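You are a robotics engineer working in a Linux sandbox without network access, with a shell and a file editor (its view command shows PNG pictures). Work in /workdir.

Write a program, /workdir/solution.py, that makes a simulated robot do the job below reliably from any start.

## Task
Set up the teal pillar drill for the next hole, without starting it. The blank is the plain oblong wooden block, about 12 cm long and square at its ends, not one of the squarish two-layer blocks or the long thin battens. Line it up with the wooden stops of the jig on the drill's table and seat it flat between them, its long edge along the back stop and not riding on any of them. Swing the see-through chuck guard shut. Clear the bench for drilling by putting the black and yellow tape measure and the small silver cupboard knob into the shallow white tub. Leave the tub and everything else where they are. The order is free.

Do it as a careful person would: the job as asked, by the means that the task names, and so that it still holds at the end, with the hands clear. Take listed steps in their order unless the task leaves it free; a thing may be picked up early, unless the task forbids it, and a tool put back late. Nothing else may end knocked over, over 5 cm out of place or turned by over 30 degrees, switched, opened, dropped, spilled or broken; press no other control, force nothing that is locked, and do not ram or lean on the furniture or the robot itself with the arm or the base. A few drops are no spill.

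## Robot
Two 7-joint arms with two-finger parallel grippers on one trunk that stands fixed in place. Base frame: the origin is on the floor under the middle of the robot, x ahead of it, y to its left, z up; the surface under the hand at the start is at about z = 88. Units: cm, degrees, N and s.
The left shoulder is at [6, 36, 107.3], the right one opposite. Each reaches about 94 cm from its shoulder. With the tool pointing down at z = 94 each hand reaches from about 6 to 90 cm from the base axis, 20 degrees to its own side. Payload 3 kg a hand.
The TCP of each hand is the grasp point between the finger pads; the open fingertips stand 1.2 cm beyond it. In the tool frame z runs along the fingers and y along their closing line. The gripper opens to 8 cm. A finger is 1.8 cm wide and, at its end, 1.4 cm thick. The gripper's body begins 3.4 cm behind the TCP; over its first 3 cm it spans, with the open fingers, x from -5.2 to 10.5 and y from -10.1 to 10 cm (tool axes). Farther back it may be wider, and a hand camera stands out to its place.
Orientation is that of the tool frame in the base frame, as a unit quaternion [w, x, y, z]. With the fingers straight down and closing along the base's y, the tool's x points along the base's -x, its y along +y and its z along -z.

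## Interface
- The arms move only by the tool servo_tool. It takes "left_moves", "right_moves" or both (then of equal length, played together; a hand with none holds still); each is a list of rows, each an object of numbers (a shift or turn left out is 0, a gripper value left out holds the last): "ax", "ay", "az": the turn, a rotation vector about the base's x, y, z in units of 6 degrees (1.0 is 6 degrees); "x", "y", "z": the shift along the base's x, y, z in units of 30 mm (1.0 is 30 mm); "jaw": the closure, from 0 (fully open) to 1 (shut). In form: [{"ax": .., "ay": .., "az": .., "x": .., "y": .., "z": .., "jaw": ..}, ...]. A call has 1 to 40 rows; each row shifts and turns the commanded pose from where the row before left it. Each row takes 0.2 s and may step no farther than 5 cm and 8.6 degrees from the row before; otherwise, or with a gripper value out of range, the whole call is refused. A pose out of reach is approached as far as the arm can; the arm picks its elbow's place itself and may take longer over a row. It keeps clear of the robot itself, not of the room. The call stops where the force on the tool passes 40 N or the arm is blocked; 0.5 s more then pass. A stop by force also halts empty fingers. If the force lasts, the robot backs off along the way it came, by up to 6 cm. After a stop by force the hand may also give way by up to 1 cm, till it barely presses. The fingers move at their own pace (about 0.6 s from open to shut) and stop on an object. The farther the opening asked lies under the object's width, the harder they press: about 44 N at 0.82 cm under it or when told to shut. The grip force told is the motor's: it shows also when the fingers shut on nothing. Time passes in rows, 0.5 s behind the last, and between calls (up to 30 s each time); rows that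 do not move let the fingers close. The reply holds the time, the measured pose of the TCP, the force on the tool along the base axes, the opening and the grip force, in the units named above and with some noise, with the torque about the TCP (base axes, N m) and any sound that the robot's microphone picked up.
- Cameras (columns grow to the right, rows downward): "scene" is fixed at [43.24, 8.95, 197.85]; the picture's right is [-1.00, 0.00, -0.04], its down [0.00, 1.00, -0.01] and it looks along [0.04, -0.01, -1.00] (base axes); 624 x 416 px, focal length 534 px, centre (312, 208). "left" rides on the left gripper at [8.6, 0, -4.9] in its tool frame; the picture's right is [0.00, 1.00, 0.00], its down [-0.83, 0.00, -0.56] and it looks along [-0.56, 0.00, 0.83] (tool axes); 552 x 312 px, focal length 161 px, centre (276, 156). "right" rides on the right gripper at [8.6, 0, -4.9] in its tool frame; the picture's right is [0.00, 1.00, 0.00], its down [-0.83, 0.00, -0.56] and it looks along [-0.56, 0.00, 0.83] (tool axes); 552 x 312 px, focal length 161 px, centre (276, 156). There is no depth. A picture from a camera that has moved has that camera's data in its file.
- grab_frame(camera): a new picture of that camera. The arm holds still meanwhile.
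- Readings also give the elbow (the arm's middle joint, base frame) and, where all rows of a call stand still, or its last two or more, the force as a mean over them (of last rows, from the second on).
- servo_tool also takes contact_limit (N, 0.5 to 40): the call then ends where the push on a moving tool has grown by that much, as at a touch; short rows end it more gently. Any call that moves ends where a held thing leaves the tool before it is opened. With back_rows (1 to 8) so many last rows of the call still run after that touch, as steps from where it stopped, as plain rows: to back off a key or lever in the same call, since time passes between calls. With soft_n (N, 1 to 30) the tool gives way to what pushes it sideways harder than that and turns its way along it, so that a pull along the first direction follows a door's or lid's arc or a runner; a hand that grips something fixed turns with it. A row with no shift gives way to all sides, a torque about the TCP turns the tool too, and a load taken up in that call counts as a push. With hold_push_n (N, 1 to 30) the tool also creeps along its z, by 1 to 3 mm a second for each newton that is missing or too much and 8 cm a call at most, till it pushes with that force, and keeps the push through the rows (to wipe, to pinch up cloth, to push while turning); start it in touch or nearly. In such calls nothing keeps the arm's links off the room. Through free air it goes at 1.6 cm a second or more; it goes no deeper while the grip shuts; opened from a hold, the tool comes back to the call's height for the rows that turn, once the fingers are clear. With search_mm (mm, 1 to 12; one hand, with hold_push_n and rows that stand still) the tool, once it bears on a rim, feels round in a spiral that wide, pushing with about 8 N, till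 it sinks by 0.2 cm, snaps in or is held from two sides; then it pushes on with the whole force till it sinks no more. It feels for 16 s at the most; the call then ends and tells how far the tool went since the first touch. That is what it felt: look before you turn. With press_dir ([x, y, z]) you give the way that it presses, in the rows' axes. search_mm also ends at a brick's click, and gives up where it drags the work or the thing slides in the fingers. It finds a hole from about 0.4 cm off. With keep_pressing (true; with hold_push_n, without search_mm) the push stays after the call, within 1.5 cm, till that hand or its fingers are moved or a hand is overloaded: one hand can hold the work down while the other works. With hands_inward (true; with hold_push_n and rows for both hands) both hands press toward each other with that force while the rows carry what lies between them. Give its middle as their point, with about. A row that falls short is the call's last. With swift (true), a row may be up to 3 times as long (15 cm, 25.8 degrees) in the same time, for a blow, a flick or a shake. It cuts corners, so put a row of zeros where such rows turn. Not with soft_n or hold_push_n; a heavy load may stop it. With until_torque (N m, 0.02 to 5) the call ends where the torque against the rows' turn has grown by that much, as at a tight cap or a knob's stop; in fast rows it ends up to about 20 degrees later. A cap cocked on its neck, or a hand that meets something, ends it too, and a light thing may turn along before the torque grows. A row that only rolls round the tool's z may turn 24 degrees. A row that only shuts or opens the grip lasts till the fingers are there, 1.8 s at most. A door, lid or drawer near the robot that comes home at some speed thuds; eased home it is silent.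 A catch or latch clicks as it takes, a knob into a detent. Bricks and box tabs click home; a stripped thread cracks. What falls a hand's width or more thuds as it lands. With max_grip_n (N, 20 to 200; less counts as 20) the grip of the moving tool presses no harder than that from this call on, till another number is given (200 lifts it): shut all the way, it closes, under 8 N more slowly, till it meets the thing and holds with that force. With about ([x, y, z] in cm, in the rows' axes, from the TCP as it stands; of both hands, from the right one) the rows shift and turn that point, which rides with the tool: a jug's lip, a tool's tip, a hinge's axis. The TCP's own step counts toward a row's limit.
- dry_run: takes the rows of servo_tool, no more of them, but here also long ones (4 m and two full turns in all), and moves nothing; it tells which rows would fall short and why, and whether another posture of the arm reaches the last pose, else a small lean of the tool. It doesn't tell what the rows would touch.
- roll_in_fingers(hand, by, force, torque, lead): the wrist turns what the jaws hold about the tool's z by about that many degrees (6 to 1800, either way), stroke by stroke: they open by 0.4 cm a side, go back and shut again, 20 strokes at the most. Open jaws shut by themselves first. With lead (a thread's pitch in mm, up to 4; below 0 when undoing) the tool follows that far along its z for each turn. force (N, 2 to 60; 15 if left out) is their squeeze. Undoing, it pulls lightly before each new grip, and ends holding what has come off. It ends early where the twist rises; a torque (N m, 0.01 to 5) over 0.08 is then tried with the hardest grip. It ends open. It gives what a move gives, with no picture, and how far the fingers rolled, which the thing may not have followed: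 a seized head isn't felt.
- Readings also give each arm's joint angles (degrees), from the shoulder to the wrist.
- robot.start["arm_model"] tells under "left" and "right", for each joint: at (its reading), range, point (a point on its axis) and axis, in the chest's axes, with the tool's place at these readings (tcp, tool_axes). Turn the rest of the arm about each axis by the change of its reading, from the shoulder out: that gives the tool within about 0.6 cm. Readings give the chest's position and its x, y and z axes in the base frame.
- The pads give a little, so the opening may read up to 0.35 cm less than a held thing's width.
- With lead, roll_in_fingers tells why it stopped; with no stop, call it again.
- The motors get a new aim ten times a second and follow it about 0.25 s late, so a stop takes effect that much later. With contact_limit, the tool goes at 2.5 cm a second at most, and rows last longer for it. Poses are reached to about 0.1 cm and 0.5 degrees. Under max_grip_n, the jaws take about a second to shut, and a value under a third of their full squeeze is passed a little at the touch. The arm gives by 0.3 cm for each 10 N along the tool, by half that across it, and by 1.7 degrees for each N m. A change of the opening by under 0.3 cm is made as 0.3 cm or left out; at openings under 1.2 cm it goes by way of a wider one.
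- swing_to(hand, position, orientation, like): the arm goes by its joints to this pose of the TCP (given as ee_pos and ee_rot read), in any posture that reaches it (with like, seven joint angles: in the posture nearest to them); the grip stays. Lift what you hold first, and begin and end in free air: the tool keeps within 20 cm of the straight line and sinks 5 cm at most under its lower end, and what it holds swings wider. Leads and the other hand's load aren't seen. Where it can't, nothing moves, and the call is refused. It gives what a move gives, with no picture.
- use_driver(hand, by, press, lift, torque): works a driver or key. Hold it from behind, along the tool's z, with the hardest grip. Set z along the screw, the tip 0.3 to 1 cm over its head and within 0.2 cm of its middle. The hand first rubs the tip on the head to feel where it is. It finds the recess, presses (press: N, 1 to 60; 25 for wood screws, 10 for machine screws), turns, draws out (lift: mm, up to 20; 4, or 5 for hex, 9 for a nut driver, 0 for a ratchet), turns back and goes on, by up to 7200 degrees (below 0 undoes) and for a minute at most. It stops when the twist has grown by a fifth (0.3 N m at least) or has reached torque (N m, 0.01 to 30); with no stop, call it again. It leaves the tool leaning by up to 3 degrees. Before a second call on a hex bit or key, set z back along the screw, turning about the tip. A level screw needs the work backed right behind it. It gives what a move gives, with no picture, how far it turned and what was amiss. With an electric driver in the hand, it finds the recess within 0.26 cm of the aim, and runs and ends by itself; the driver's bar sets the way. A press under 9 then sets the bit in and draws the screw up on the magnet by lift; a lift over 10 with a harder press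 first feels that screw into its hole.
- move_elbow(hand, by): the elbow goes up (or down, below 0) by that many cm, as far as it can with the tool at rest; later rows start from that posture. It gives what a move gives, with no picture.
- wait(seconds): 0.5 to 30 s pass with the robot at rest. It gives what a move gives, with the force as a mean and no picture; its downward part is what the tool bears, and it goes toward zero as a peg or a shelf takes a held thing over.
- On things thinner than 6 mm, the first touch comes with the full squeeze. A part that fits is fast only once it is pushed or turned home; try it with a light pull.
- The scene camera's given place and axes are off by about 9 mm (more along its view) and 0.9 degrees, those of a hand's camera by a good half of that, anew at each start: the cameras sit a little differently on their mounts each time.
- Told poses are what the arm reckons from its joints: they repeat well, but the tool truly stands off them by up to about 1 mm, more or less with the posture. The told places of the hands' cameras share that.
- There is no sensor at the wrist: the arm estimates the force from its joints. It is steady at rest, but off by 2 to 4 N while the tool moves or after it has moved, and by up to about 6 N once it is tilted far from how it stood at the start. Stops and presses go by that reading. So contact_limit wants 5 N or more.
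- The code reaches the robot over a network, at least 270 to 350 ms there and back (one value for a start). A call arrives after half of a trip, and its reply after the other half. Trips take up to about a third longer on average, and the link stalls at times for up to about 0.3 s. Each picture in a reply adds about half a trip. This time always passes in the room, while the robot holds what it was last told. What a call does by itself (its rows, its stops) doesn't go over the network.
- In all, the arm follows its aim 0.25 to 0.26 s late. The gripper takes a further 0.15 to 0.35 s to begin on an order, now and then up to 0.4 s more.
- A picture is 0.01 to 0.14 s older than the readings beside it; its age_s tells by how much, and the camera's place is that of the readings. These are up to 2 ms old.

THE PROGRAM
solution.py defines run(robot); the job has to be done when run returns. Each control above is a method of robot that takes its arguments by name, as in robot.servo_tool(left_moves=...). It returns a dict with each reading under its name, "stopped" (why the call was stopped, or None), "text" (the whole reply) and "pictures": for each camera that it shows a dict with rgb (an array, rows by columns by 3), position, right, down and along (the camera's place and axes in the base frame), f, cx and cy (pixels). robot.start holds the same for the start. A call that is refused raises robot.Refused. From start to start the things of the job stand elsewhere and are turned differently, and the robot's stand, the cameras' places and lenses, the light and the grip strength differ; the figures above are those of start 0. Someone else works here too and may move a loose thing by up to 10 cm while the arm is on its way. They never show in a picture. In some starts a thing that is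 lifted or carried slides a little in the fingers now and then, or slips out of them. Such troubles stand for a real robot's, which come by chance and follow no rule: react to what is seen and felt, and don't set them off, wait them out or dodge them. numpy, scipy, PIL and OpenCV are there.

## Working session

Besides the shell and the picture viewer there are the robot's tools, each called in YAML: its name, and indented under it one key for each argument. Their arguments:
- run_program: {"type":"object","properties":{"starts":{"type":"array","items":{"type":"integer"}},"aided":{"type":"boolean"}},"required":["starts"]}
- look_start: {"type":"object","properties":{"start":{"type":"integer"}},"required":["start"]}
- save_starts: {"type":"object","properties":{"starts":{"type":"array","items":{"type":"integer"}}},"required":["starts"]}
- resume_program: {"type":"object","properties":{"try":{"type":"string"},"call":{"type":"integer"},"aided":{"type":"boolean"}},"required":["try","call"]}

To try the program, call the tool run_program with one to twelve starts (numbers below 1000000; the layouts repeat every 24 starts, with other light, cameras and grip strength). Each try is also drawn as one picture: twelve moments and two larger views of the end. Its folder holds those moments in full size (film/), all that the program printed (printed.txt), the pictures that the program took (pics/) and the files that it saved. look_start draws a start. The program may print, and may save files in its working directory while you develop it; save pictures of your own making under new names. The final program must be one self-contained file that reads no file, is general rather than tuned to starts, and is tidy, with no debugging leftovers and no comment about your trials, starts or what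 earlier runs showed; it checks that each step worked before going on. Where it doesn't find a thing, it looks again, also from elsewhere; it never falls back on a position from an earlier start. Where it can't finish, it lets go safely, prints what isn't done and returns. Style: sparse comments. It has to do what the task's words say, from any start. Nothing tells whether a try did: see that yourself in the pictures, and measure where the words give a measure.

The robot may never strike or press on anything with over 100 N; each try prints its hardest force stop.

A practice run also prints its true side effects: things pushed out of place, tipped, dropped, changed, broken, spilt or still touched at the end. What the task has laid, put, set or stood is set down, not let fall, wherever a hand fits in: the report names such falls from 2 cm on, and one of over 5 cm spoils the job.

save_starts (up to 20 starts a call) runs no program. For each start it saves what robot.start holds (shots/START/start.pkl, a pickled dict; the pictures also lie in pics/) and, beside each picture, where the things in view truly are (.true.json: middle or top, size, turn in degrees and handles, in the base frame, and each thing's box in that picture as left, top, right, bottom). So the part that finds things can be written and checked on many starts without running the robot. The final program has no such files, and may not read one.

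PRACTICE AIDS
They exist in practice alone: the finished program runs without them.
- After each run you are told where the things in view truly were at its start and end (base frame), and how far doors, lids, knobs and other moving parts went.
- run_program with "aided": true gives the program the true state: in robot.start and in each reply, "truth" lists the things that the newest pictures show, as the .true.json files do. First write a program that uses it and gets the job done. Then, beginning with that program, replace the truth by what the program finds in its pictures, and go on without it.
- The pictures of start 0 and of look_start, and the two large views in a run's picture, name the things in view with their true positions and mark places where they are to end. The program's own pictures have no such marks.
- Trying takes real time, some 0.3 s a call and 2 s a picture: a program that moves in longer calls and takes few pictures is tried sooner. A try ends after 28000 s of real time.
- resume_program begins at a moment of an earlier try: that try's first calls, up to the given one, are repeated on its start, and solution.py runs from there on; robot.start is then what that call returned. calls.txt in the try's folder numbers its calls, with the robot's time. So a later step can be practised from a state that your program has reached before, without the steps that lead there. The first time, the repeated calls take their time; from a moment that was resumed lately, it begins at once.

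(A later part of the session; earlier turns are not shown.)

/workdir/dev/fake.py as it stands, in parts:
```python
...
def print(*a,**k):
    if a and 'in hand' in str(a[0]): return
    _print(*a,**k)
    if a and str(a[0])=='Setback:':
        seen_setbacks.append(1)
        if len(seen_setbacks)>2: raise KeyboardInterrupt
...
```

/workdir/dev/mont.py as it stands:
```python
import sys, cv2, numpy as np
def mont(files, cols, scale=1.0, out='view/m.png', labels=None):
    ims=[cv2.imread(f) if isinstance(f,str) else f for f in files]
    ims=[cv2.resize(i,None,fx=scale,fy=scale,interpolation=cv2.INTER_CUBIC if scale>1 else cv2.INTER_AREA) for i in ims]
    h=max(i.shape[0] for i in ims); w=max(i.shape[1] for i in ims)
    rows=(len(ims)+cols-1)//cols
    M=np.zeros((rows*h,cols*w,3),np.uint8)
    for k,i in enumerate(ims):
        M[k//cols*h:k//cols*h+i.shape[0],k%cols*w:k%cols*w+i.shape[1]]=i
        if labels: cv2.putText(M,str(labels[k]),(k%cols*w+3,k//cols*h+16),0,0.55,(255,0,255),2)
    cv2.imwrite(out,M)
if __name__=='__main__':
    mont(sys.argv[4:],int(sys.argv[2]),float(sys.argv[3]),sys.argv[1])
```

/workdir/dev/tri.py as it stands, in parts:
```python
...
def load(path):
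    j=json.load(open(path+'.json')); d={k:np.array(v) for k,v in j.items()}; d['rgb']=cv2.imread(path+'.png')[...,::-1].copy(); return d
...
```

```bash
cd /workdir && cat build.sh dev/trace.py dev/record.py dev/ed.py; (OMP_NUM_THREADS=1 timeout 400 python dev/fake.py 4 > /tmp/f4.txt 2>&1 & OMP_NUM_THREADS=1 timeout 400 python dev/fake.py 6 > /tmp/f6.txt 2>&1; wait); tail -n 12 /tmp/f4.txt /tmp/f6.txt | cut -c1-200
```

```text
#!/bin/bash
cd /workdir
case $1 in
 stub) cat src/1_model.py src/2_arm.py src/3_paths.py dev/stub_sight.py src/5_job.py dev/trace.py > solution.py;;
 trace) cat src/[0-9]*.py dev/trace.py dev/record.py > solution.py;;
 *) cat src/[0-9]*.py > solution.py;;
esac
python -m py_compile solution.py; wc -l solution.py


import time as _time
def _trace():
    command = Mover.command
    def traced(self, control, **a):
        r = command(self, control, **a)
        arm = next((x for x in self.arms if x.side == a.get('hand') or x.side + '_moves' in a), None)
        if arm is not None and self.scene.drill is not None:
            extra = ''
            if control == 'swing_to':
                extra = f"dq {abs(np.degrees(arm.joints) - a['like']).max():.0f}"
            elif control == 'servo_tool':
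                extra = f"lim {a.get('contact_limit')} rows {len(a[arm.side + '_moves'])}"
            heard = [self.robot.last.get('heard')] * ('heard' in self.robot.last) + [l for l in self.robot.last_text.split('\n') if 'sound' in l.lower() or 'hear' in l.lower()] if hasattr(self.robot, 'last_text') else ''
            print(f"  {self.robot.n:3d} {control[:5]} {arm.side[0]} {(inv(self.scene.drill) @ arm.pose)[:3, 3].round(2)} w {arm.opening:.2f}/{self.robot.last[arm.side + '_grip_force']:.0f} F {arm.force.round(0)} {extra} {r or ''} {heard or ''}")
        return r
    Mover.command = traced
    for name in ('survey', 'search', 'let_go', 'plan', 'pick', 'put', 'insert', 'swing_guard', 'park', 'inspect', 'release', 'nudge', 'lay_askew'):
        def wrap(f, name=name):
            def g(self, *a, **k):
                if not (name == 'park' and a[0].parked):
                    print(name, *[x.side if isinstance(x, Arm) else x for x in a if isinstance(x, (str, Arm))])
                return f(self, *a, **k)
            return g
        if hasattr(Job, name): setattr(Job, name, wrap(getattr(Job, name)))
_trace()
class _Spy:
    def __init__(s, robot): s._r = robot; s.last_text = ''; s.n = 0; s.frames = []; s.last = robot.start
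    def __getattr__(s, n):
        v = getattr(s._r, n)
        if n in ('servo_tool', 'swing_to', 'wait', 'grab_frame'):
            def g(**a):
                s.n += 1
                r = v(**a); r['call'] = s.n
                if n != 'grab_frame': s.last_text = r['text']; s.last = r
                else: s.frames.append(r)
                return r
            return g
        return v
_run = run
def run(robot):
    import builtins
    np.set_printoptions(suppress=True)
    with open('trace.txt', 'w') as log:
        def both(*a, **k):
            builtins.print(*a, file=log, flush=True)
            if a and str(a[0]).startswith(('Setback', 'Not done', 'The drill', '!')): builtins.print(*a)
        globals()['print'] = both
        _run(_Spy(robot))


import json as _json
_NAMES = {'fixing block': 'blank', 'tape measure': 'tape', 'cupboard knob': 'knob', 'shallow white tub': 'tub'}
def _record():
    log, state = [], {'replies': [], 'drill': None}
    def wrap(name, kind):
        f = getattr(Sight, name)
        def g(self, *a):
            t0 = _time.process_time()
            arms = {x.side: dict(pose=x.pose.tolist(), joints=x.joints.tolist(), opening=x.opening, load=x.load and [x.load.name, list(x.load.size)], grip=x.load and x.grip.pose.tolist()) for x in self.arms}
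            self.robot.frames = [self.robot.start] if kind == 'begin' else []
            r = f(self, *a)
            replies = self.robot.frames
            T = {t['name']: t for x in replies for t in x.get('truth', [])}
            log.append(dict(kind=kind, pics=[(x.get('call', 0), c) for x in replies for c in x['pictures']], truth=list(T.values()), arms=arms))
            with open('looks.json', 'w') as o: _json.dump(log, o)
            sc = self.scene
            if 'drill jig' in T: state['drill'] = shift(*T['drill jig']['top'][:2]) @ turn(z=T['drill jig']['yaw'] + 90)
            line = f"  [{len(log) - 1}] {kind} {''.join(c[0] for x in replies for c in x['pictures'])}"
            if sc.drill is None: print(line); return r
            if kind != 'hand': line += ' fit ' + ','.join(f'{v.report[0]:.2f}' for v in self.views)
            if state['drill'] is not None:
                e = inv(state['drill']) @ sc.drill; line += f" D{np.round([*e[:2, 3], heading(e)], 2)}"
            if kind == 'hand':
                P = a[0].pose @ inv(r); Q = inv(sc.drill) @ P
                line += f" share {self.reports['hand'][0]:.2f} step {self.reports['hand'][1].round(2)} at {Q[:3, 3].round(2)} up {Q[2, :2].round(3)}"
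                if 'fixing block' in T: line += f" true {(inv(state['drill']) @ shift(*T['fixing block']['centre']))[:3, 3].round(2)} tilt {T['fixing block']['tilt']}"
            if kind == 'look':
                bad = ''
                for n, m in _NAMES.items():
                    if m in [x.load.name for x in self.arms if x.load]: continue
                    if m in sc.lost: line += f' |{m} LOST'; continue
                    if m not in self.reports or not self.reports[m][1]: continue
                    near, best = self.reports[m]; P = sc.things[m].pose
                    line += f" |{m} a{best.agreement:.2f} w{best.weight:.1f}" + (f"*{(inv(sc.drill) @ P)[:3, 3].round(1)}" if best is not near else '')
                    if n in T:
                        e = norm(P[:3, 3] - T[n]['centre']); line += f" e{e:.1f}"
                        if e > 1.5 and len(log) > 4: bad += f" {m} off {e:.1f}"
                line += f" g{sc.guard:.0f}"
                if 'chuck guard' in T and abs(T['chuck guard']['now'] - sc.guard) > 7: bad += f" guard {sc.guard} vs {T['chuck guard']['now']}"
                if bad: print(f'! look {len(log) - 1}:' + bad)
            print(line, f'{_time.process_time() - t0:.1f}s')
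            return r
        setattr(Sight, name, g)
    wrap('find_drill', 'begin'); wrap('look', 'look'); wrap('blank_in_hand', 'hand')
_record()
def sub(path, old, new):
    path={'M':'src/1_model.py','A':'src/2_arm.py','P':'src/3_paths.py','S':'src/4_sight.py','J':'src/5_job.py'}.get(path,path)
    s=open('/workdir/'+path).read(); assert s.count(old)==1,(path,old,s.count(old)); open('/workdir/'+path,'w').write(s.replace(old,new))
==> /tmp/f4.txt <==
       right Insertion(side=-1, front=6, roll=8, askew=0) 12.3
      carry blank right n 4 len 22 hmax 17 umin -9 risky 0 tilt 8 1s
      release blank [ 1.000e-01 -0.000e+00  1.044e+02]
   plan knob right cost 2.5 grip [0.  0.  0.2] tilt -15 relay None 6.7s
      carry knob right n 3 len 49 hmax 10 umin -29 risky 0 tilt 12 1s
      release knob [-18.7 -36.2  90.8]
   plan tape right cost 6.7 grip [0.5 0.  1.3] tilt -20 relay None 10.4s
      carry tape right n 3 len 42 hmax 10 umin -21 risky 0 tilt 4 0s
      release tape [-16.9 -40.6  91.4]
   swing_guard 0.38646106711818917 1.3s
The drill is set up.
  calls 99 39s

==> /tmp/f6.txt <==
       left Insertion(side=1, front=6, roll=8, askew=0) 14.9
      carry blank left n 10 len 59 hmax 18 umin -30 risky 0 tilt 8 3s
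      release blank [ 1.000e-01 -0.000e+00  1.044e+02]
   plan knob right cost 4.3 grip [0.  0.  0.1] tilt 0 relay None 6.3s
      carry knob right n 6 len 51 hmax 9 umin -28 risky 0 tilt 4 0s
      release knob [-11.6 -41.6  90.5]
   plan tape right cost 2.6 grip [0.5 0.  1.3] tilt -20 relay None 7.6s
      carry tape right n 6 len 49 hmax 10 umin -29 risky 0 tilt 10 1s
      release tape [-16.5 -42.   91.4]
   swing_guard 0.38646106711921613 1.2s
The drill is set up.
  calls 135 52s
```

```bash
cd /workdir && ./build.sh trace
```

```text
1855 solution.py
```

run_program:
  starts: [18,4,6]
  aided: true

```text
start 18: the program ran to its end; ended at 434 s after 188 calls; force stops 0; side effects: cupboard knob was let fall 3 cm into its place; picture: runs/012_start18/film.png
truly, at the start (base frame, cm): fixing block middle [90.9, -0.1, 90.2], turned 171.0 degrees; drill jig top [91.0, 20.0, 102.0], turned -90.0 degrees; chuck guard middle [75.0, 26.6, 120.4], turned to 90.0 degrees (shut 0.0, open 100.0); tape measure middle [69.2, 13.1, 91.3], turned -74.0 degrees; shallow white tub middle [75.1, -25.9, 90.8], turned 114.0 degrees; cupboard knob middle [67.3, 22.7, 89.3], turned -53.0 degrees; drill start button middle [81.9, 22.2, 133.2], slid to -0.0 (shut 0.0, open 0.4); drill stop button middle [81.9, 17.8, 133.2], slid to -0.0 (shut 0.0, open 0.4)
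truly, at the end (base frame, cm): fixing block middle [91.1, 20.1, 104.2], turned 89.0 degrees; drill jig top [91.0, 20.0, 102.0], turned -90.0 degrees; chuck guard middle [84.5, 18.7, 120.4], turned to 0.0 degrees (shut 0.0, open 100.0); tape measure middle [81.6, -21.2, 91.7], turned -120.0 degrees; shallow white tub middle [79.4, -20.3, 90.8], turned 113.0 degrees; cupboard knob middle [78.1, -18.6, 89.7], turned -69.0 degrees
truly, parts that move: chuck guard turns from 0 (shut) to 100 (open) degrees: 90 at the start, 0 to 90 on the way, 0 at the end; drill start button slides from 0 (shut) to 4 (open) mm: -0 at the start, -0 to -0 on the way, -0 at the end; drill stop button slides from 0 (shut) to 4 (open) mm: -0 at the start, -0 to -0 on the way, -0 at the end; sanding disc turns from 0 (shut) to 360 (open) degrees: -0 at the start, -0 to -0 on the way, -0 at the end; drill chuck turns from 0 (shut) to 360 (open) degrees: 0 at the start, 0 to 0 on the way, 0 at the end; drill quill slides from 0 (shut) to 65 (open) mm: -0 at the start, -0 to -0 on the way, -0 at the end; drill feed lever turns from 0 (shut) to 95 (open) degrees: -0 at the start, -0 to -0 on the way, -0 at the end; air clamp valve turns from 0 (shut) to 90 (open) degrees: -0 at the start, -0 to -0 on the way, -0 at the end
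The drill is set up.

start 4: the program ran to its end; ended at 317 s after 140 calls; force stops 0; side effects: none; picture: runs/012_start4/film.png
truly, at the start (base frame, cm): fixing block middle [79.9, -7.9, 90.2], turned -114.0 degrees; drill jig top [81.0, 15.0, 102.0], turned -90.0 degrees; chuck guard middle [65.0, 21.6, 120.4], turned to 90.0 degrees (shut 0.0, open 100.0); tape measure middle [59.4, 13.4, 91.3], turned -113.0 degrees; shallow white tub middle [62.8, -24.0, 90.8], turned 88.0 degrees; cupboard knob middle [53.4, 23.0, 89.3], turned -96.0 degrees; drill start button middle [71.9, 17.2, 133.2], slid to -0.0 (shut 0.0, open 0.4); drill stop button middle [71.9, 12.8, 133.2], slid to -0.0 (shut 0.0, open 0.4); drill feed lever middle [81.2, 4.7, 138.2], turned to -0.0 degrees (shut 0.0, open 95.0); drill quill middle [81.0, 15.0, 128.3], slid to -0.0 (shut 0.0, open 6.5); drill chuck middle [81.0, 15.0, 120.4], turned to 0.0 degrees (shut 0.0, open 360.0)
truly, at the end (base frame, cm): fixing block middle [81.1, 14.8, 104.2], turned -90.0 degrees; drill jig top [81.0, 15.0, 102.0], turned -90.0 degrees; chuck guard middle [74.5, 13.7, 120.4], turned to 0.0 degrees (shut 0.0, open 100.0); tape measure middle [64.2, -25.1, 91.7], turned -140.0 degrees; shallow white tub middle [62.8, -24.0, 90.8], turned 88.0 degrees; cupboard knob middle [62.0, -20.6, 89.7], turned -92.0 degrees
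truly, parts that move: chuck guard turns from 0 (shut) to 100 (open) degrees: 90 at the start, 0 to 90 on the way, 0 at the end; drill start button slides from 0 (shut) to 4 (open) mm: -0 at the start, -0 to -0 on the way, -0 at the end; drill stop button slides from 0 (shut) to 4 (open) mm: -0 at the start, -0 to -0 on the way, -0 at the end; drill feed lever turns from 0 (shut) to 95 (open) degrees: -0 at the start, -0 to -0 on the way, -0 at the end; drill quill slides from 0 (shut) to 65 (open) mm: -0 at the start, -0 to -0 on the way, -0 at the end; drill chuck turns from 0 (shut) to 360 (open) degrees: 0 at the start, 0 to 0 on the way, 0 at the end; sanding disc turns from 0 (shut) to 360 (open) degrees: -0 at the start, -0 to -0 on the way, -0 at the end; air clamp valve turns from 0 (shut) to 90 (open) degrees: -0 at the start, -0 to -0 on the way, -0 at the end
Setback: the knob is not properly between the fingers
The drill is set up.

start 6: the program ran to its end; ended at 476 s after 207 calls; force stops 0; side effects: none; picture: runs/012_start6/film.png
truly, at the start (base frame, cm): fixing block middle [81.2, -9.3, 90.2], turned -97.0 degrees; drill jig top [86.0, 15.0, 102.0], turned -90.0 degrees; chuck guard middle [70.0, 21.7, 120.4], turned to 90.0 degrees (shut 0.0, open 100.0); tape measure middle [66.0, 11.8, 91.3], turned -157.0 degrees; shallow white tub middle [71.0, -26.6, 90.8], turned 180.0 degrees; cupboard knob middle [58.0, 20.0, 89.3], turned -119.0 degrees; drill start button middle [76.9, 17.2, 133.2], slid to -0.0 (shut 0.0, open 0.4); drill stop button middle [76.9, 12.8, 133.2], slid to -0.0 (shut 0.0, open 0.4); drill quill middle [86.0, 15.0, 128.3], slid to -0.0 (shut 0.0, open 6.5); drill speed dial middle [92.0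, 22.7, 133.5], turned to 0.0 degrees (shut 0.0, open 90.0); drill chuck middle [86.0, 15.0, 120.4], turned to 0.0 degrees (shut 0.0, open 360.0); drill feed lever middle [86.2, 4.8, 138.2], turned to -0.0 degrees (shut 0.0, open 95.0)
truly, at the end (base frame, cm): fixing block middle [86.0, 15.1, 104.2], turned 90.0 degrees; drill jig top [86.0, 15.0, 102.0], turned -90.0 degrees; chuck guard middle [79.5, 13.8, 120.4], turned to 0.0 degrees (shut 0.0, open 100.0); tape measure middle [73.4, -27.6, 91.7], turned -120.0 degrees; shallow white tub middle [71.0, -26.6, 90.8], turned 179.0 degrees; cupboard knob middle [68.8, -26.2, 89.7], turned -116.0 degrees
truly, parts that move: chuck guard turns from 0 (shut) to 100 (open) degrees: 90 at the start, 0 to 90 on the way, 0 at the end; drill start button slides from 0 (shut) to 4 (open) mm: -0 at the start, -0 to -0 on the way, -0 at the end; drill stop button slides from 0 (shut) to 4 (open) mm: -0 at the start, -0 to -0 on the way, -0 at the end; drill quill slides from 0 (shut) to 65 (open) mm: -0 at the start, -0 to -0 on the way, -0 at the end; drill speed dial turns from 0 (shut) to 90 (open) degrees: 0 at the start, 0 to 0 on the way, 0 at the end; drill chuck turns from 0 (shut) to 360 (open) degrees: 0 at the start, 0 to 0 on the way, 0 at the end; drill feed lever turns from 0 (shut) to 95 (open) degrees: -0 at the start, -0 to -0 on the way, -0 at the end; air clamp valve turns from 0 (shut) to 90 (open) degrees: -0 at the start, -0 to -0 on the way, -0 at the end
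Setback: the blank slipped out of the fingers
! look 25: blank off 14.7
Setback: the blank is not where it was
The drill is set up.
```

```bash
cd /workdir && grep -v "swing " runs/012_start18/trace.txt | cut -c1-210
```

```text
  [0] begin srl fit 0.99,0.95,0.89 D[-0.03 -0.19 -0.09] 5.7s
survey
park right
park left
  [1] look s fit 1.00 D[-0.03 -0.19 -0.09] |blank a0.80 w0.9*[ -0.  -20.1  90.2] e0.2 |tape a0.75 w0.8*[-21.8  -7.1  91.4] e0.3 |knob a0.84 w0.8*[-23.7   2.7  89.4] e0.2 |tub a0.92 w0.9*[-15.7 -46.   90.8] e0.2
inspect
  [2] look rs fit 0.97,1.00 D[-0.1  -0.05 -0.06] |blank a0.56 w0.9 e0.2 |tape a0.68 w0.7 e0.1 |knob a0.84 w1.0 e0.1 |tub a0.89 w0.6 e0.1 g90 1.9s
inspect
park right
  [3] look ls fit 0.96,1.00 D[ 0.03 -0.08 -0.08] |blank a0.67 w1.2 e0.1 |tape a0.67 w0.8 e0.1 |knob a0.85 w0.8 e0.2 |tub a0.87 w0.9 e0.2 g90 1.8s
search blank
search tape
search knob
search tub
search blank
nudge
plan blank
pick right blank
park left
   28 servo r [-75.24 -92.32 129.62] w 7.40/0 F [0. 1. 3.] lim None rows 3  
  [4] look rs fit 0.31,1.00 D[ 0.03 -0.1  -0.03] |blank a0.77 w0.9 e0.0 |tape a0.71 w0.8 e0.3 |knob a0.85 w0.8 e0.2 |tub a0.85 w0.4 e0.2 g90 1.6s
   35 servo r [-11.84 -20.51  96.68] w 7.40/0 F [2. 1. 0.] lim 14 rows 1  
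   36 servo r [ -8.54 -19.91  93.98] w 7.40/0 F [ 1. -1.  3.] lim 14 rows 3  
  [5] look r fit 0.06 D[ 0.03 -0.1  -0.03] |blank a0.83 w0.9 e0.1 g90 0.6s
   38 servo r [ -8.37 -19.84  93.98] w 7.40/0 F [ 2. -1.  1.] lim 14 rows 1  
   39 servo r [ -5.13 -19.15  91.17] w 7.40/0 F [ 2. -1.  1.] lim 14 rows 3  
   40 servo r [ -5.1  -19.09  91.18] w 4.37/26 F [2. 1. 3.] lim None rows 3  
   41 servo r [ -8.03 -23.15  95.69] w 4.37/26 F [ 1.  1. -2.] lim None rows 8  
put right
  [6] look rs fit 0.28,1.00 D[ 0.03 -0.1  -0.03] |tape a0.70 w0.8 e0.2 |knob a0.86 w0.8 e0.2 |tub a0.88 w0.6 e0.1 g90 1.5s
   49 servo r [-10.74 -26.89  94.27] w 4.37/26 F [2. 2. 2.] lim 7 rows 3  
   50 servo r [-10.7  -26.81  91.16] w 4.37/26 F [2. 2. 8.] lim 6 rows 14  
release right
   51 servo r [-10.7  -26.81  91.17] w 5.67/0 F [1. 2. 1.] lim None rows 3  
   52 servo r [-15.05 -23.29  95.14] w 5.67/0 F [2. 1. 0.] lim None rows 8  
  [7] look r fit 1.00 D[ 0.06 -0.07 -0.08] |blank a0.70 w0.9 e0.1 |tub a0.86 w0.6 e0.1 g90 0.7s
search blank
nudge
plan blank
pick left blank
park right
   57 servo l [-75.36  52.37 129.65] w 7.40/0 F [1. 3. 0.] lim None rows 3  
  [8] look ls fit 0.98,1.00 D[ 0.08 -0.05 -0.02] |blank a0.78 w0.9 e0.1 |knob a0.85 w0.8 e0.2 |tub a0.86 w1.9*[-11.6 -40.4  90.8] e0.2 g90 1.9s
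   67 servo l [-15.76 -22.56  95.4 ] w 7.40/0 F [-1.  1.  0.] lim 14 rows 1  
   68 servo l [-12.79 -25.19  93.33] w 7.40/0 F [-1.  0.  1.] lim 14 rows 3  
  [9] look l fit 1.00 D[ 0.08 -0.05 -0.02] |blank a0.76 w0.9 e0.2 |tub a0.92 w0.9 e0.1 g90 0.6s
   70 servo l [-12.7  -25.28  93.33] w 7.40/0 F [-1.  0.  2.] lim 14 rows 1  
   71 servo l [ -9.65 -27.83  91.23] w 7.40/0 F [-1. -1.  1.] lim 14 rows 4  
   72 servo l [ -9.6  -27.79  91.18] w 4.39/26 F [ 0. -1.  2.] lim None rows 3  
   73 servo l [ -9.68 -27.82  95.7 ] w 4.39/25 F [-0.  1.  0.] lim None rows 6  
insert left
  [10] hand l D[ 0.02 -0.03  0.03] share 1.00 step [ 0.04 -0.01 -0.09  0.02  0.    0.24] at [ -7.3   11.8  107.35] up [0.001 0.002] true [ -7.3  11.8 107.4] tilt 0 0.5s
   90 servo l [ -4.68  13.2  107.58] w 4.39/26 F [-2.  2. -1.] lim 14 rows 4  
  [11] hand l D[ 0.02 -0.03  0.04] share 1.00 step [-0.06  0.01  0.06  0.02 -0.08  0.23] at [ -3.64   8.53 106.55] up [0.001 0.001] true [ -3.6   8.6 106.6] tilt 0 0.6s
   92 servo l [ -2.59   4.54 107.02] w 4.39/26 F [-1.  0. -1.] lim 14 rows 7  
  [12] hand l D[ 0.02 -0.02  0.04] share 0.98 step [ 0.   -0.02 -0.09 -0.03  0.17 -0.03] at [ -1.56  -0.13 105.9 ] up [-0.003  0.001] true [ -1.5  -0.1 106. ] tilt 0 0.5s
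   94 servo l [ -2.6   4.5 106.8] w 4.39/26 F [-2. -1.  1.] lim 10 rows 1  
   95 servo l [ -2.53   4.44 106.4 ] w 4.39/26 F [-2. -1.  1.] lim 7 rows 3  
  [13] hand l D[ 0.02 -0.03  0.04] share 0.96 step [-0.02 -0.    0.   -0.05  0.12 -0.04] at [ -1.52  -0.21 105.29] up [-0.002 -0.007] true [ -1.5  -0.2 105.4] tilt 0 0.3s
release left
   97 servo l [ -2.54   4.45 106.29] w 8.00/0 F [-1. -0.  0.] lim None rows 3  
   98 servo l [ -2.54   9.36 109.44] w 8.00/0 F [-2.  0. -0.] lim None rows 6  
  [14] look l fit 0.91 D[ 0.02 -0.03  0.03] |blank a0.74 w0.9*[ -0.6   0.2 105.9] e0.9 |tape a0.68 w0.4 e0.1 |knob a0.64 w0.7 e0.1 |tub a0.72 w0.9 e0.1 g90 0.5s
  100 servo l [ -8.38  16.56 108.54] w 8.00/0 F [-1.  0.  1.] lim 14 rows 7  
search blank
nudge
  101 servo l [ -8.37  16.56 108.51] w 0.00/21 F [-1.  0.  1.] lim None rows 3  
  105 servo l [ -6.63   4.69 105.48] w 0.00/20 F [-2.  1. -1.] lim 14 rows 6  
  106 servo l [ -3.57   5.41 105.47] w 0.00/21 F [-1. -1.  0.] lim 7 rows 21  
  107 servo l [ -7.49   9.42 107.32] w 0.00/20 F [-2. -0.  0.] lim None rows 7  
  108 servo l [ -7.47   9.39 107.31] w 8.00/0 F [-2.  0. -0.] lim None rows 3  
  [15] look l fit 0.87 D[ 0.03 -0.03  0.01] |blank a0.49 w0.5 e1.3 |tape a0.58 w0.6 e0.6 g90 1.2s
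search blank
nudge
  110 servo l [ -7.49   9.39 107.31] w 0.00/20 F [-2.  0. -0.] lim None rows 3  
  112 servo l [ -6.8    5.07 105.41] w 0.00/20 F [-1.  1.  2.] lim 14 rows 5  
  113 servo l [ -3.49   5.29 105.36] w 0.00/20 F [-4. -2. -0.] lim 7 rows 22  
  114 servo l [ -7.59   9.8  106.72] w 0.00/20 F [-1. -1.  1.] lim None rows 7  
  115 servo l [ -7.59   9.79 106.73] w 8.00/0 F [-1. -1.  1.] lim None rows 3  
  [16] look l fit 0.95 D[ 0.03 -0.03 -0.02] |tape a0.60 w0.3 e0.6 |tub a0.62 w0.9 e0.0 g90 0.7s
search knob
search tub
plan knob
pick left knob
  117 servo l [ -7.6    9.79 106.73] w 6.40/0 F [-1. -1.  1.] lim None rows 3  
  [17] look ls fit 0.94,0.96 D[ 0.05 -0.02 -0.07] |blank a0.75 w1.0 e1.3 |tape a0.81 w0.6 e0.1 |knob a0.71 w0.8 e0.4 |tub a0.82 w1.3 e0.0 g90 1.7s
  123 servo l [-27.48   5.76  97.46] w 6.40/0 F [-0.  1.  1.] lim 14 rows 1  
  124 servo l [-25.71   4.37  93.54] w 6.40/0 F [-2.  0.  1.] lim 14 rows 3  
  [18] look l fit 0.95 D[ 0.04 -0.03 -0.06] |tape a0.60 w0.4 e0.1 |knob a0.75 w0.8 e0.7 |tub a0.85 w0.4 e0.0 g90 0.7s
  126 servo l [-25.92   4.74  93.62] w 6.40/0 F [-1.  0.  1.] lim 14 rows 1  
  127 servo l [-24.24   3.23  89.67] w 6.40/0 F [-1. -0.  2.] lim 14 rows 4  
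  128 servo l [-24.24   3.25  89.66] w 3.03/26 F [-1.  0.  2.] lim None rows 3  
  129 servo l [-24.23   3.17  94.12] w 3.03/26 F [-0.  0.  0.] lim None rows 6  
put left
  [19] look ls fit 0.00,0.98 D[ 0.04 -0.03 -0.06] |blank a0.73 w0.9 e1.3 |tape a0.71 w0.8 e0.1 |tub a0.90 w0.8 e0.0 g90 1.4s
  138 servo l [-14.29 -38.06  96.  ] w 3.03/27 F [-1. -0.  1.] lim 7 rows 4  
  139 servo l [-14.28 -38.06  93.15] w 3.03/26 F [0. 1. 1.] lim 6 rows 12  
release left
  140 servo l [-14.3  -38.09  93.17] w 4.73/0 F [-0.  0.  1.] lim None rows 3  
  141 servo l [-16.99 -35.75  99.15] w 4.73/0 F [-1.  1.  1.] lim None rows 7  
  [20] look l fit 1.00 D[ 0.04 -0.02 -0.01] |tub a0.89 w0.9 e0.2 g90 0.7s
search tape
search tub
plan tape
pick right tape
park left
  149 servo r [-75.26 -92.41 129.61] w 6.17/0 F [-0. -0.  1.] lim None rows 3  
  [21] look rs fit 0.87,0.98 D[ 0.04 -0.01 -0.  ] |blank a0.75 w1.0 e0.1 |tape a0.76 w0.9 e0.4 |tub a0.93 w0.3 e0.2 g90 1.7s
  156 servo r [-22.5  -13.06  99.85] w 6.17/0 F [-3. -0.  3.] lim 14 rows 1  
  157 servo r [-22.2  -10.62  96.14] w 6.17/0 F [-3. -1.  3.] lim 14 rows 3  
  [22] look r fit 0.94 D[ 0.04 -0.01  0.01] |tape a0.56 w0.9 e0.4 g90 0.6s
  159 servo r [-22.19 -10.61  96.13] w 6.17/0 F [-1. -1.  3.] lim 14 rows 1  
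  160 servo r [-21.69  -8.06  92.36] w 6.17/0 F [-1. -2.  3.] lim 14 rows 4  
  161 servo r [-21.72  -8.05  92.4 ] w 3.20/26 F [-1. -1.  2.] lim None rows 3  
  162 servo r [-25.75  -7.86  96.99] w 3.20/26 F [-1. -2. -3.] lim None rows 8  
put right
  [23] look rs fit 0.77,0.96 D[ 0.04 -0.01  0.01] |knob a0.58 w0.8 e0.2 |tub a0.73 w0.9 e0.2 g90 1.5s
  167 servo r [-10.01 -42.21  96.17] w 3.20/26 F [-1.  1. -0.] lim 7 rows 7  
  168 servo r [-10.   -42.15  93.21] w 3.20/26 F [-0.  0. -2.] lim 6 rows 13  
release right
  169 servo r [-10.01 -42.14  93.22] w 4.50/0 F [-1.  0.  0.] lim None rows 3  
  170 servo r [-12.1  -45.68  99.01] w 4.50/0 F [-0.  1.  2.] lim None rows 8  
  [24] look r fit 0.82 D[ 0.04 -0.01  0.02] |tape a0.66 w0.3 e0.6 |knob a0.51 w0.4 e0.2 |tub a0.30 w0.8 e0.1 g90 1.6s
swing_guard
park right
  176 servo l [-75.27  52.42 129.66] w 0.00/20 F [-1.  0.  2.] lim None rows 3  
  179 servo l [-13.13  -4.9  118.03] w 0.00/20 F [0. 0. 2.] lim 12 rows 39  
  180 servo l [-12.89  -4.96 118.07] w 0.00/20 F [-1. -0.  3.] lim 12 rows 4  
  181 servo l [-12.57  -5.02 118.  ] w 0.00/21 F [-1. -1.  3.] lim 12 rows 4  ['click', 'heard: click']
  182 servo l [-16.45  -5.05 121.27] w 0.00/20 F [-1.  0.  2.] lim None rows 4  
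  [25] look ls fit 1.00,0.97 D[ 0.04 -0.01  0.01] |blank a0.71 w0.9*[  0.3   0.1 104.2] e0.2 |tape a0.90 w0.7 e0.6 |knob a0.83 w0.7 e0.2 |tub a0.86 w1.0 e0.1 g0 1.4s
let_go
park left
  [26] look s fit 0.97 D[ 0.04 -0.01  0.01] |tape a0.90 w0.7 e0.6 |knob a0.79 w0.7 e0.2 |tub a0.92 w0.9 e0.1 g0 1.1s
The drill is set up.
```

View /workdir/runs/012_start18/film.png

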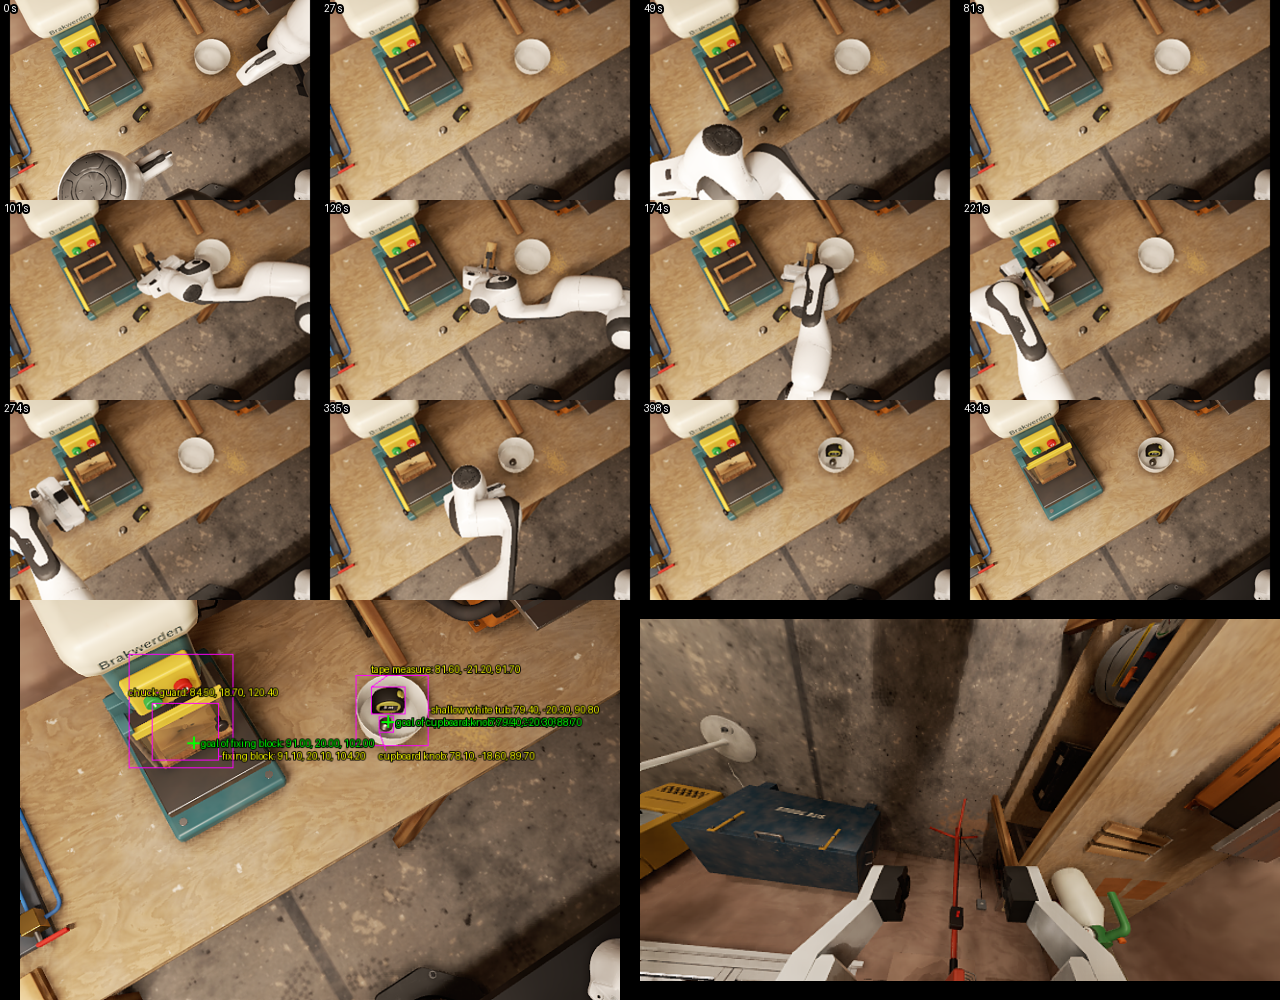

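```bash
cd /workdir && cat dev/replay.py; python - <<'E'
import json
L=json.load(open('runs/012_start18/looks.json'))
for i in range(13,22):
    t=[x for x in L[i]['truth'] if x['name']=='fixing block']
    print(i,L[i]['pics'],t and {k:t[0][k] for k in ('centre','yaw','tilt')})
E
ls runs/012_start18/pics | tr '\n' ' '
```

```text
"""replay logged looks through Sight: python dev/replay.py [-v] run..."""
exec(open('/workdir/dev/vlib.py').read())
verbose='-v' in sys.argv
dump=[int(a[2:]) for a in sys.argv if a.startswith('-d')]; shots=[]
def overlay(S,sc,cams):
    for c in cams:
        v=S.view(c); S.calibrate(v); z=2.4 if c!='scene' else 2.1
        im=draw(v,S.shapes['drill'],sc.drill@shift(z=TABLE),sc=z,col=(0,255,0)); S.shade([v],['guard']); draw(v,S.shapes['guard'],guard_frame(sc.drill,sc.guard),im,z)
        for th in [*sc.things.values(),*[a.held() for a in S.arms if a.load]]: S.shade([v],[th.name]); draw(v,thing_shape(th.name,th.size),th.pose,im,z,col=(255,0,0))
        shots.append(im)
    mont(shots,1 if len(shots)<3 else 2,1 if len(shots)<3 else .75,f'view/{run.split("start")[1]}.png')
class Feed:
    def grab_frame(s,camera): return {'pictures':{camera:load_pic(s.L['files'][camera])}}
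for run in [a for a in sys.argv[1:] if a[0]!='-']:
    i=int(run.split('start')[1]); S,sc,arms=make(start_of(i%24)); S.robot=F=Feed(); looks=load_run(run); D=None; close=[]; nbad=0; he=[]; t0=time.time()
    print('=====',run)
    for k,L in enumerate(looks):
        before={a.side:(a.load,a.grip,a.pose) for a in arms}; set_arms(arms,L); F.L=L; T=L['T']; t=time.time()
        if dump and k>max(dump): break
        if 'drill jig' in T: D=true_drill(T)
        for a in arms:
            load,grip,pose=before[a.side]
            if a.load: sc.things.pop(a.load.name,None)
            elif load and load.name not in [b.load.name for b in arms if b.load]:
                n=[m for m in NAMES if NAMES[m]==load.name][0]; tt=next(K['T'][n] for K in looks[k:] if n in K['T'])
                sc.things[load.name]=Thing(load.name,shift(*(np.array(tt['centre'])+[.2,-.2,0]))@turn(z=tt['yaw']+2),load.size)
        if L['kind']=='begin':
            ok=S.find_drill({c:load_pic(f) for c,f in L['files'].items()}); print('drill',ok,round(S.report),derr(sc,D),[round(float(v.report[0]),2) for v in S.views]); fv=S.views; continue
        if L['kind']=='hand':
            arm=[a for a in arms if a.load][0]; g=S.blank_in_hand(arm); arm.grip.pose=g; k in dump and overlay(S,sc,[arm.side]); P=arm.pose@inv(g); tt=T['fixing block']
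            e=(inv(sc.drill)@P)[:3,3]-(inv(D)@shift(*tt['centre']))[:3,3]
            he.append([*e,(heading(P)-tt['yaw']+90)%180-90,np.degrees(np.arccos(P[2,2]))-tt['tilt'],1-S.reports['hand'][0]])
            if verbose or norm(e)>.25: print(k,'hand share %.2f'%S.reports['hand'][0],'step',S.reports['hand'][1],'err',e,'yaw %.1f'%((heading(P)-tt['yaw']+90)%180-90),'tilt %.1f/%d'%(np.degrees(np.arccos(P[2,2])),tt['tilt']),'drill',derr(sc,D),f'{time.time()-t:.1f}s')
            continue
        cams=list(L['files'])
        if k in (2,3):
            close.append(S.view(cams[0]))
            if k==3: S.recalibrate(close+[S.view('scene')]+fv); print('recal',derr(sc,D),[(round(float(v.report[0]),2),round(v.report[1])) for v in S.views]); s3=S.state.copy()
        seen=S.look(*cams); k in dump and overlay(S,sc,cams); line=''; bad=False
        for n,m in NAMES.items():
            if m in [a.load.name for a in arms if a.load]: continue
            if m not in sc.things or m in sc.lost: line+=f' | {m} LOST'; bad=True; continue
            if n not in T or m not in seen: continue
            P=sc.things[m].pose; e=norm(P[:3,3]-T[n]['centre']); dy=(heading(P)-T[n]['yaw']+90)%180-90 if m in('blank','tape') else 0
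            near,best=S.reports[m]; line+=f" | {m} a{best.agreement:.2f} w{best.weight:.1f} e{e:.1f}"+(f" y{dy:.0f}" if dy else '')+('*' if best is not near else '')
            if (e>.7 and k>2) or e>2 or abs(dy)>7 or abs(P[2,2])<.995: bad=True; line+=f' BAD {sc.things[m].size} {(inv(sc.drill)@P)[:3,3]} {P[2,2]:.3f}'
            if m=='blank' and sc.seated()!=(abs(T[n]['centre'][2]-104.2)<.15): bad=True; line+=' SEAT?'
        if 'chuck guard' in T and abs(T['chuck guard']['now']-sc.guard)>6: bad=True; line+=f" GUARD {sc.guard} true {T['chuck guard']['now']} {np.round(S.reports['guard'],2)}"
        nbad+=bad
        if bad and nbad<7 or verbose: print(k,''.join(c[0] for c in cams),line,f'{time.time()-t:.1f}s')
    if dump: print(S.state)
    print('bad',nbad,'hand max err',np.max(np.abs(he),0) if he else 0,'state change',(S.state-s3)[:12],'drill',derr(sc,D),f'{time.time()-t0:.0f}s')
13 [[96, 'left']] {'centre': [89.5, 19.8, 105.4], 'yaw': 103.0, 'tilt': 0}
14 [[99, 'left']] {'centre': [90.3, 19.9, 105.1], 'yaw': 102.0, 'tilt': 20}
15 [[109, 'left']] {'centre': [91.3, 20.1, 104.7], 'yaw': 90.0, 'tilt': 16}
16 [[116, 'left']] {'centre': [91.1, 20.1, 104.2], 'yaw': 89.0, 'tilt': 0}
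17 [[121, 'left'], [122, 'scene']] {'centre': [91.1, 20.1, 104.2], 'yaw': 89.0, 'tilt': 0}
18 [[125, 'left']] {'centre': [91.1, 20.1, 104.2], 'yaw': 89.0, 'tilt': 0}
19 [[136, 'left'], [137, 'scene']] {'centre': [91.1, 20.1, 104.2], 'yaw': 89.0, 'tilt': 0}
20 [[142, 'left']] {'centre': [91.1, 20.1, 104.2], 'yaw': 89.0, 'tilt': 0}
21 [[154, 'right'], [155, 'scene']] {'centre': [91.1, 20.1, 104.2], 'yaw': 89.0, 'tilt': 0}
000_left.json 000_left.png 000_right.json 000_right.png 000_scene.json 000_scene.png 009_scene.json 009_scene.png 014_right.json 014_right.png 016_scene.json 016_scene.png 029_left.json 029_left.png 030_scene.json 030_scene.png 045_right.json 045_right.png 046_scene.json 046_scene.png 050_right.json 050_right.png 062_right.json 062_right.png 063_scene.json 063_scene.png 069_right.json 069_right.png 084_left.json 084_left.png 085_scene.json 085_scene.png 088_left.json 088_left.png 112_left.json 112_left.png 114_left.json 114_left.png 116_left.json 116_left.png 120_left.json 120_left.png 123_left.json 123_left.png 135_left.json 135_left.png 144_left.json 144_left.png 149_left.json 149_left.png 150_scene.json 150_scene.png 153_left.json 153_left.png 165_left.json 165_left.png 166_scene.json 166_scene.png 171_left.json 171_left.png 185_right.json 185_right.png 186_scene.json 186_scene.png 189_right.json 189_right.png 197_right.json 197_right.png 198_scene.json 198_scene.png 203_right.json 203_right.png 217_left.json 217_left.png 218_scene.json 218_scene.png 222_scene.json 222_scene.png 
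```

```bash
cd /workdir && sed -n 232,312p src/4_sight.py
```

```text
             Part(cuboid(BENCH_EDGE, 30, -60, 40, bench - 4, bench), 0.1, 0, True, lambda u, v, z: z > bench - 1 and u < -30)]
    probes = {"teal": [(-13, v, bench + 3) for v in (-8, -3, 3, 8)] + [(u, v, bench + 2.5) for u in (-9, -2, 5) for v in (-11.8, 11.8)],
              "wood": [(u, v, top) for u in (-3, 3) for v in (-6, -2, 2, 6)] + [(u, v, top) for u in (-1.5, 0, 1.5) for v in (-6.8, 6.8)],
              "grey": [(u, v, 0) for u in (-9, -6, 0, 6) for v in (-9, -3, 3, 9)]}
    return Shape(parts, probes, 1.0)


STANCES = {"blank": [(SIZES["blank"], 0, range(0, 180, 12)), (SIZES["blank"], 90, range(0, 90, 22))],
           "tape": [(SIZES["tape"], 0, range(0, 360, 20)), ((7.0, 6.7, 3.2), 0, range(0, 360, 30))],
           "knob": [(SIZES["knob"], 0, [0]), ((3.2, 3.4, 3.2), 0, range(0, 360, 30))], "tub": [(SIZES["tub"], 0, [0])]}
DRILL_LANDMARKS = {
    "teal": [(-13, v, 90.5) for v in (-10, -5, 0, 5, 10)] + [(u, v, 90) for u in (-7, 0, 7) for v in (-11.6, 11.6)]
            + [(u, v, 131) for u in (-3, 8) for v in (-6, 6)],
    "yellow": [(-8.5, v, 136.5) for v in (-3.5, 0, 3.5)] + [(u, 7.5, 125) for u in (-10, -13.5, -17, -20.5)],
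    "red": [(-4, -13.3, 147), (-5, -14, 146), (-3, -12.5, 148), (-9.3, -2.2, 133.2)],
}


def blank_shape(spacing):
    return Shape([Part(cuboid(-6, 6, -2.2, 2.2, -2.2, 2.2), 0.02, 0, True)], {"wood": cuboid(-4.5, 4.5, -1, 1, -1, 1)}, spacing)


@cache
def thing_shape(name, size):
    if name == "blank":
        return blank_shape(1.3)
    if name == "tape":
        stance = turn(x=90 * (size == SIZES[name]))[:3, :3].T
        body = [point for point in lathe([(3.45, -1.48), (3.45, 1.48)], 14) if point[1] > -0.1] + cuboid(-3.4, 3.4, -3.25, 0, -1.45, 1.45)
        band = [(3.2 * x, 3.2 * y, 0, x, y, 0) for x, y, _ in lathe([(1, 0)], 16)[:9]]
        discs = [(x, y, 1.5 * side, 0, 0, side) for x in (-2.1, 2.1) for y in (-0.6, 0.9) for side in (-1, 1)]
        button = [(2.1, 2.8, z, 0.5, 0.85, 0) for z in (-0.3, 0.3)]
        both = block_diag(stance, stance)
        return Shape([Part(body @ stance, 0.12, 1)], {"tape": (band + discs) @ both, "yellow": (button + discs) @ both}, 1.6)
    if name == "knob":
        stance = np.eye(4) if size == SIZES[name] else shift(z=-0.25) @ turn(y=112)
        head = lathe([(0.95, -1.35), (1.55, -1.05), (1.72, -0.65), (1.2, -0.1), (0.5, 0.2)], 12)
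        head, foot, spots = (apply(stance, points) for points in (head, lathe([(0.9, 1.2), (0.9, 1.35)], 8), lathe([(1.2, -0.6)], 6)))
        return Shape([Part(head, 0.08, 1), Part(foot, 0.08)], {"metal": spots}, 2.0)
    outline = lathe([(6.9, -2.8), (7.72, 2.8)], 24)
    return Shape([Part(outline, 0.1, 0, False, lambda x, y, z: z < 2), Part(outline, 0.1, 0, True, lambda x, y, z: z > 2)],
                 {"white": lathe([(6.0, 2.0), (5.5, -0.5)], 8)}, 3.0)


def guard_shape():
    bar = Part(cuboid(-0.5, 0.4, -14.85, 0.0, 124.1, 126.0), 0.1)
    return Shape([bar], {"yellow": [(0.0, y, 125.0) for y in np.linspace(-14, -2, 9)]}, 1.5)


# ---------------------------------------------------------------- seeing

@dataclass
class Sighting:
    """A thing's place, how well the pictures agree with it, how much of it they show, and the merit of both."""
    thing: Thing
    agreement: float
    weight: float
    merit: float


def evidence(shape, views, poses, tolerance):
    """Agreement, weight and merit for each pose."""
    support, weight = np.zeros((2, len(poses)))
    for view, i in product(views, range(0, len(poses), 4000)):
        agreement, share = view.match(shape, poses[i:i + 4000], tolerance)
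        support[i:i + 4000] += share * agreement
        weight[i:i + 4000] += share
    return support / (weight + 1e-6), weight, support / (weight + 0.35)


def climb(rate, poses, spread, tolerance, random, keep=24, settle=lambda poses: poses):
    """Scatter the best poses ever more narrowly; spread maps unit noise to a twist in their own frame."""
    scale = 1.0
    while True:
        poses = poses[np.argsort(-rate(poses, tolerance * scale))[:keep]]
        if tolerance * scale < 0.06:
            return poses[0]
        scatter = twist(random.normal(size=(len(poses), 14, 6)) @ spread.T * scale * (np.arange(14) > 0)[:, None])
        poses = settle((poses[:, None] @ scatter).reshape(-1, 4, 4))
        scale, keep = scale * 0.72, max(16, keep // 2)
```

```bash
cd /workdir && P=runs/012_start18/pics; python dev/mont.py view/m.png 2 1.3 $P/120_left.png $P/123_left.png $P/135_left.png $P/144_left.png $P/149_left.png $P/185_right.png && echo ok
```

```text
ok
```

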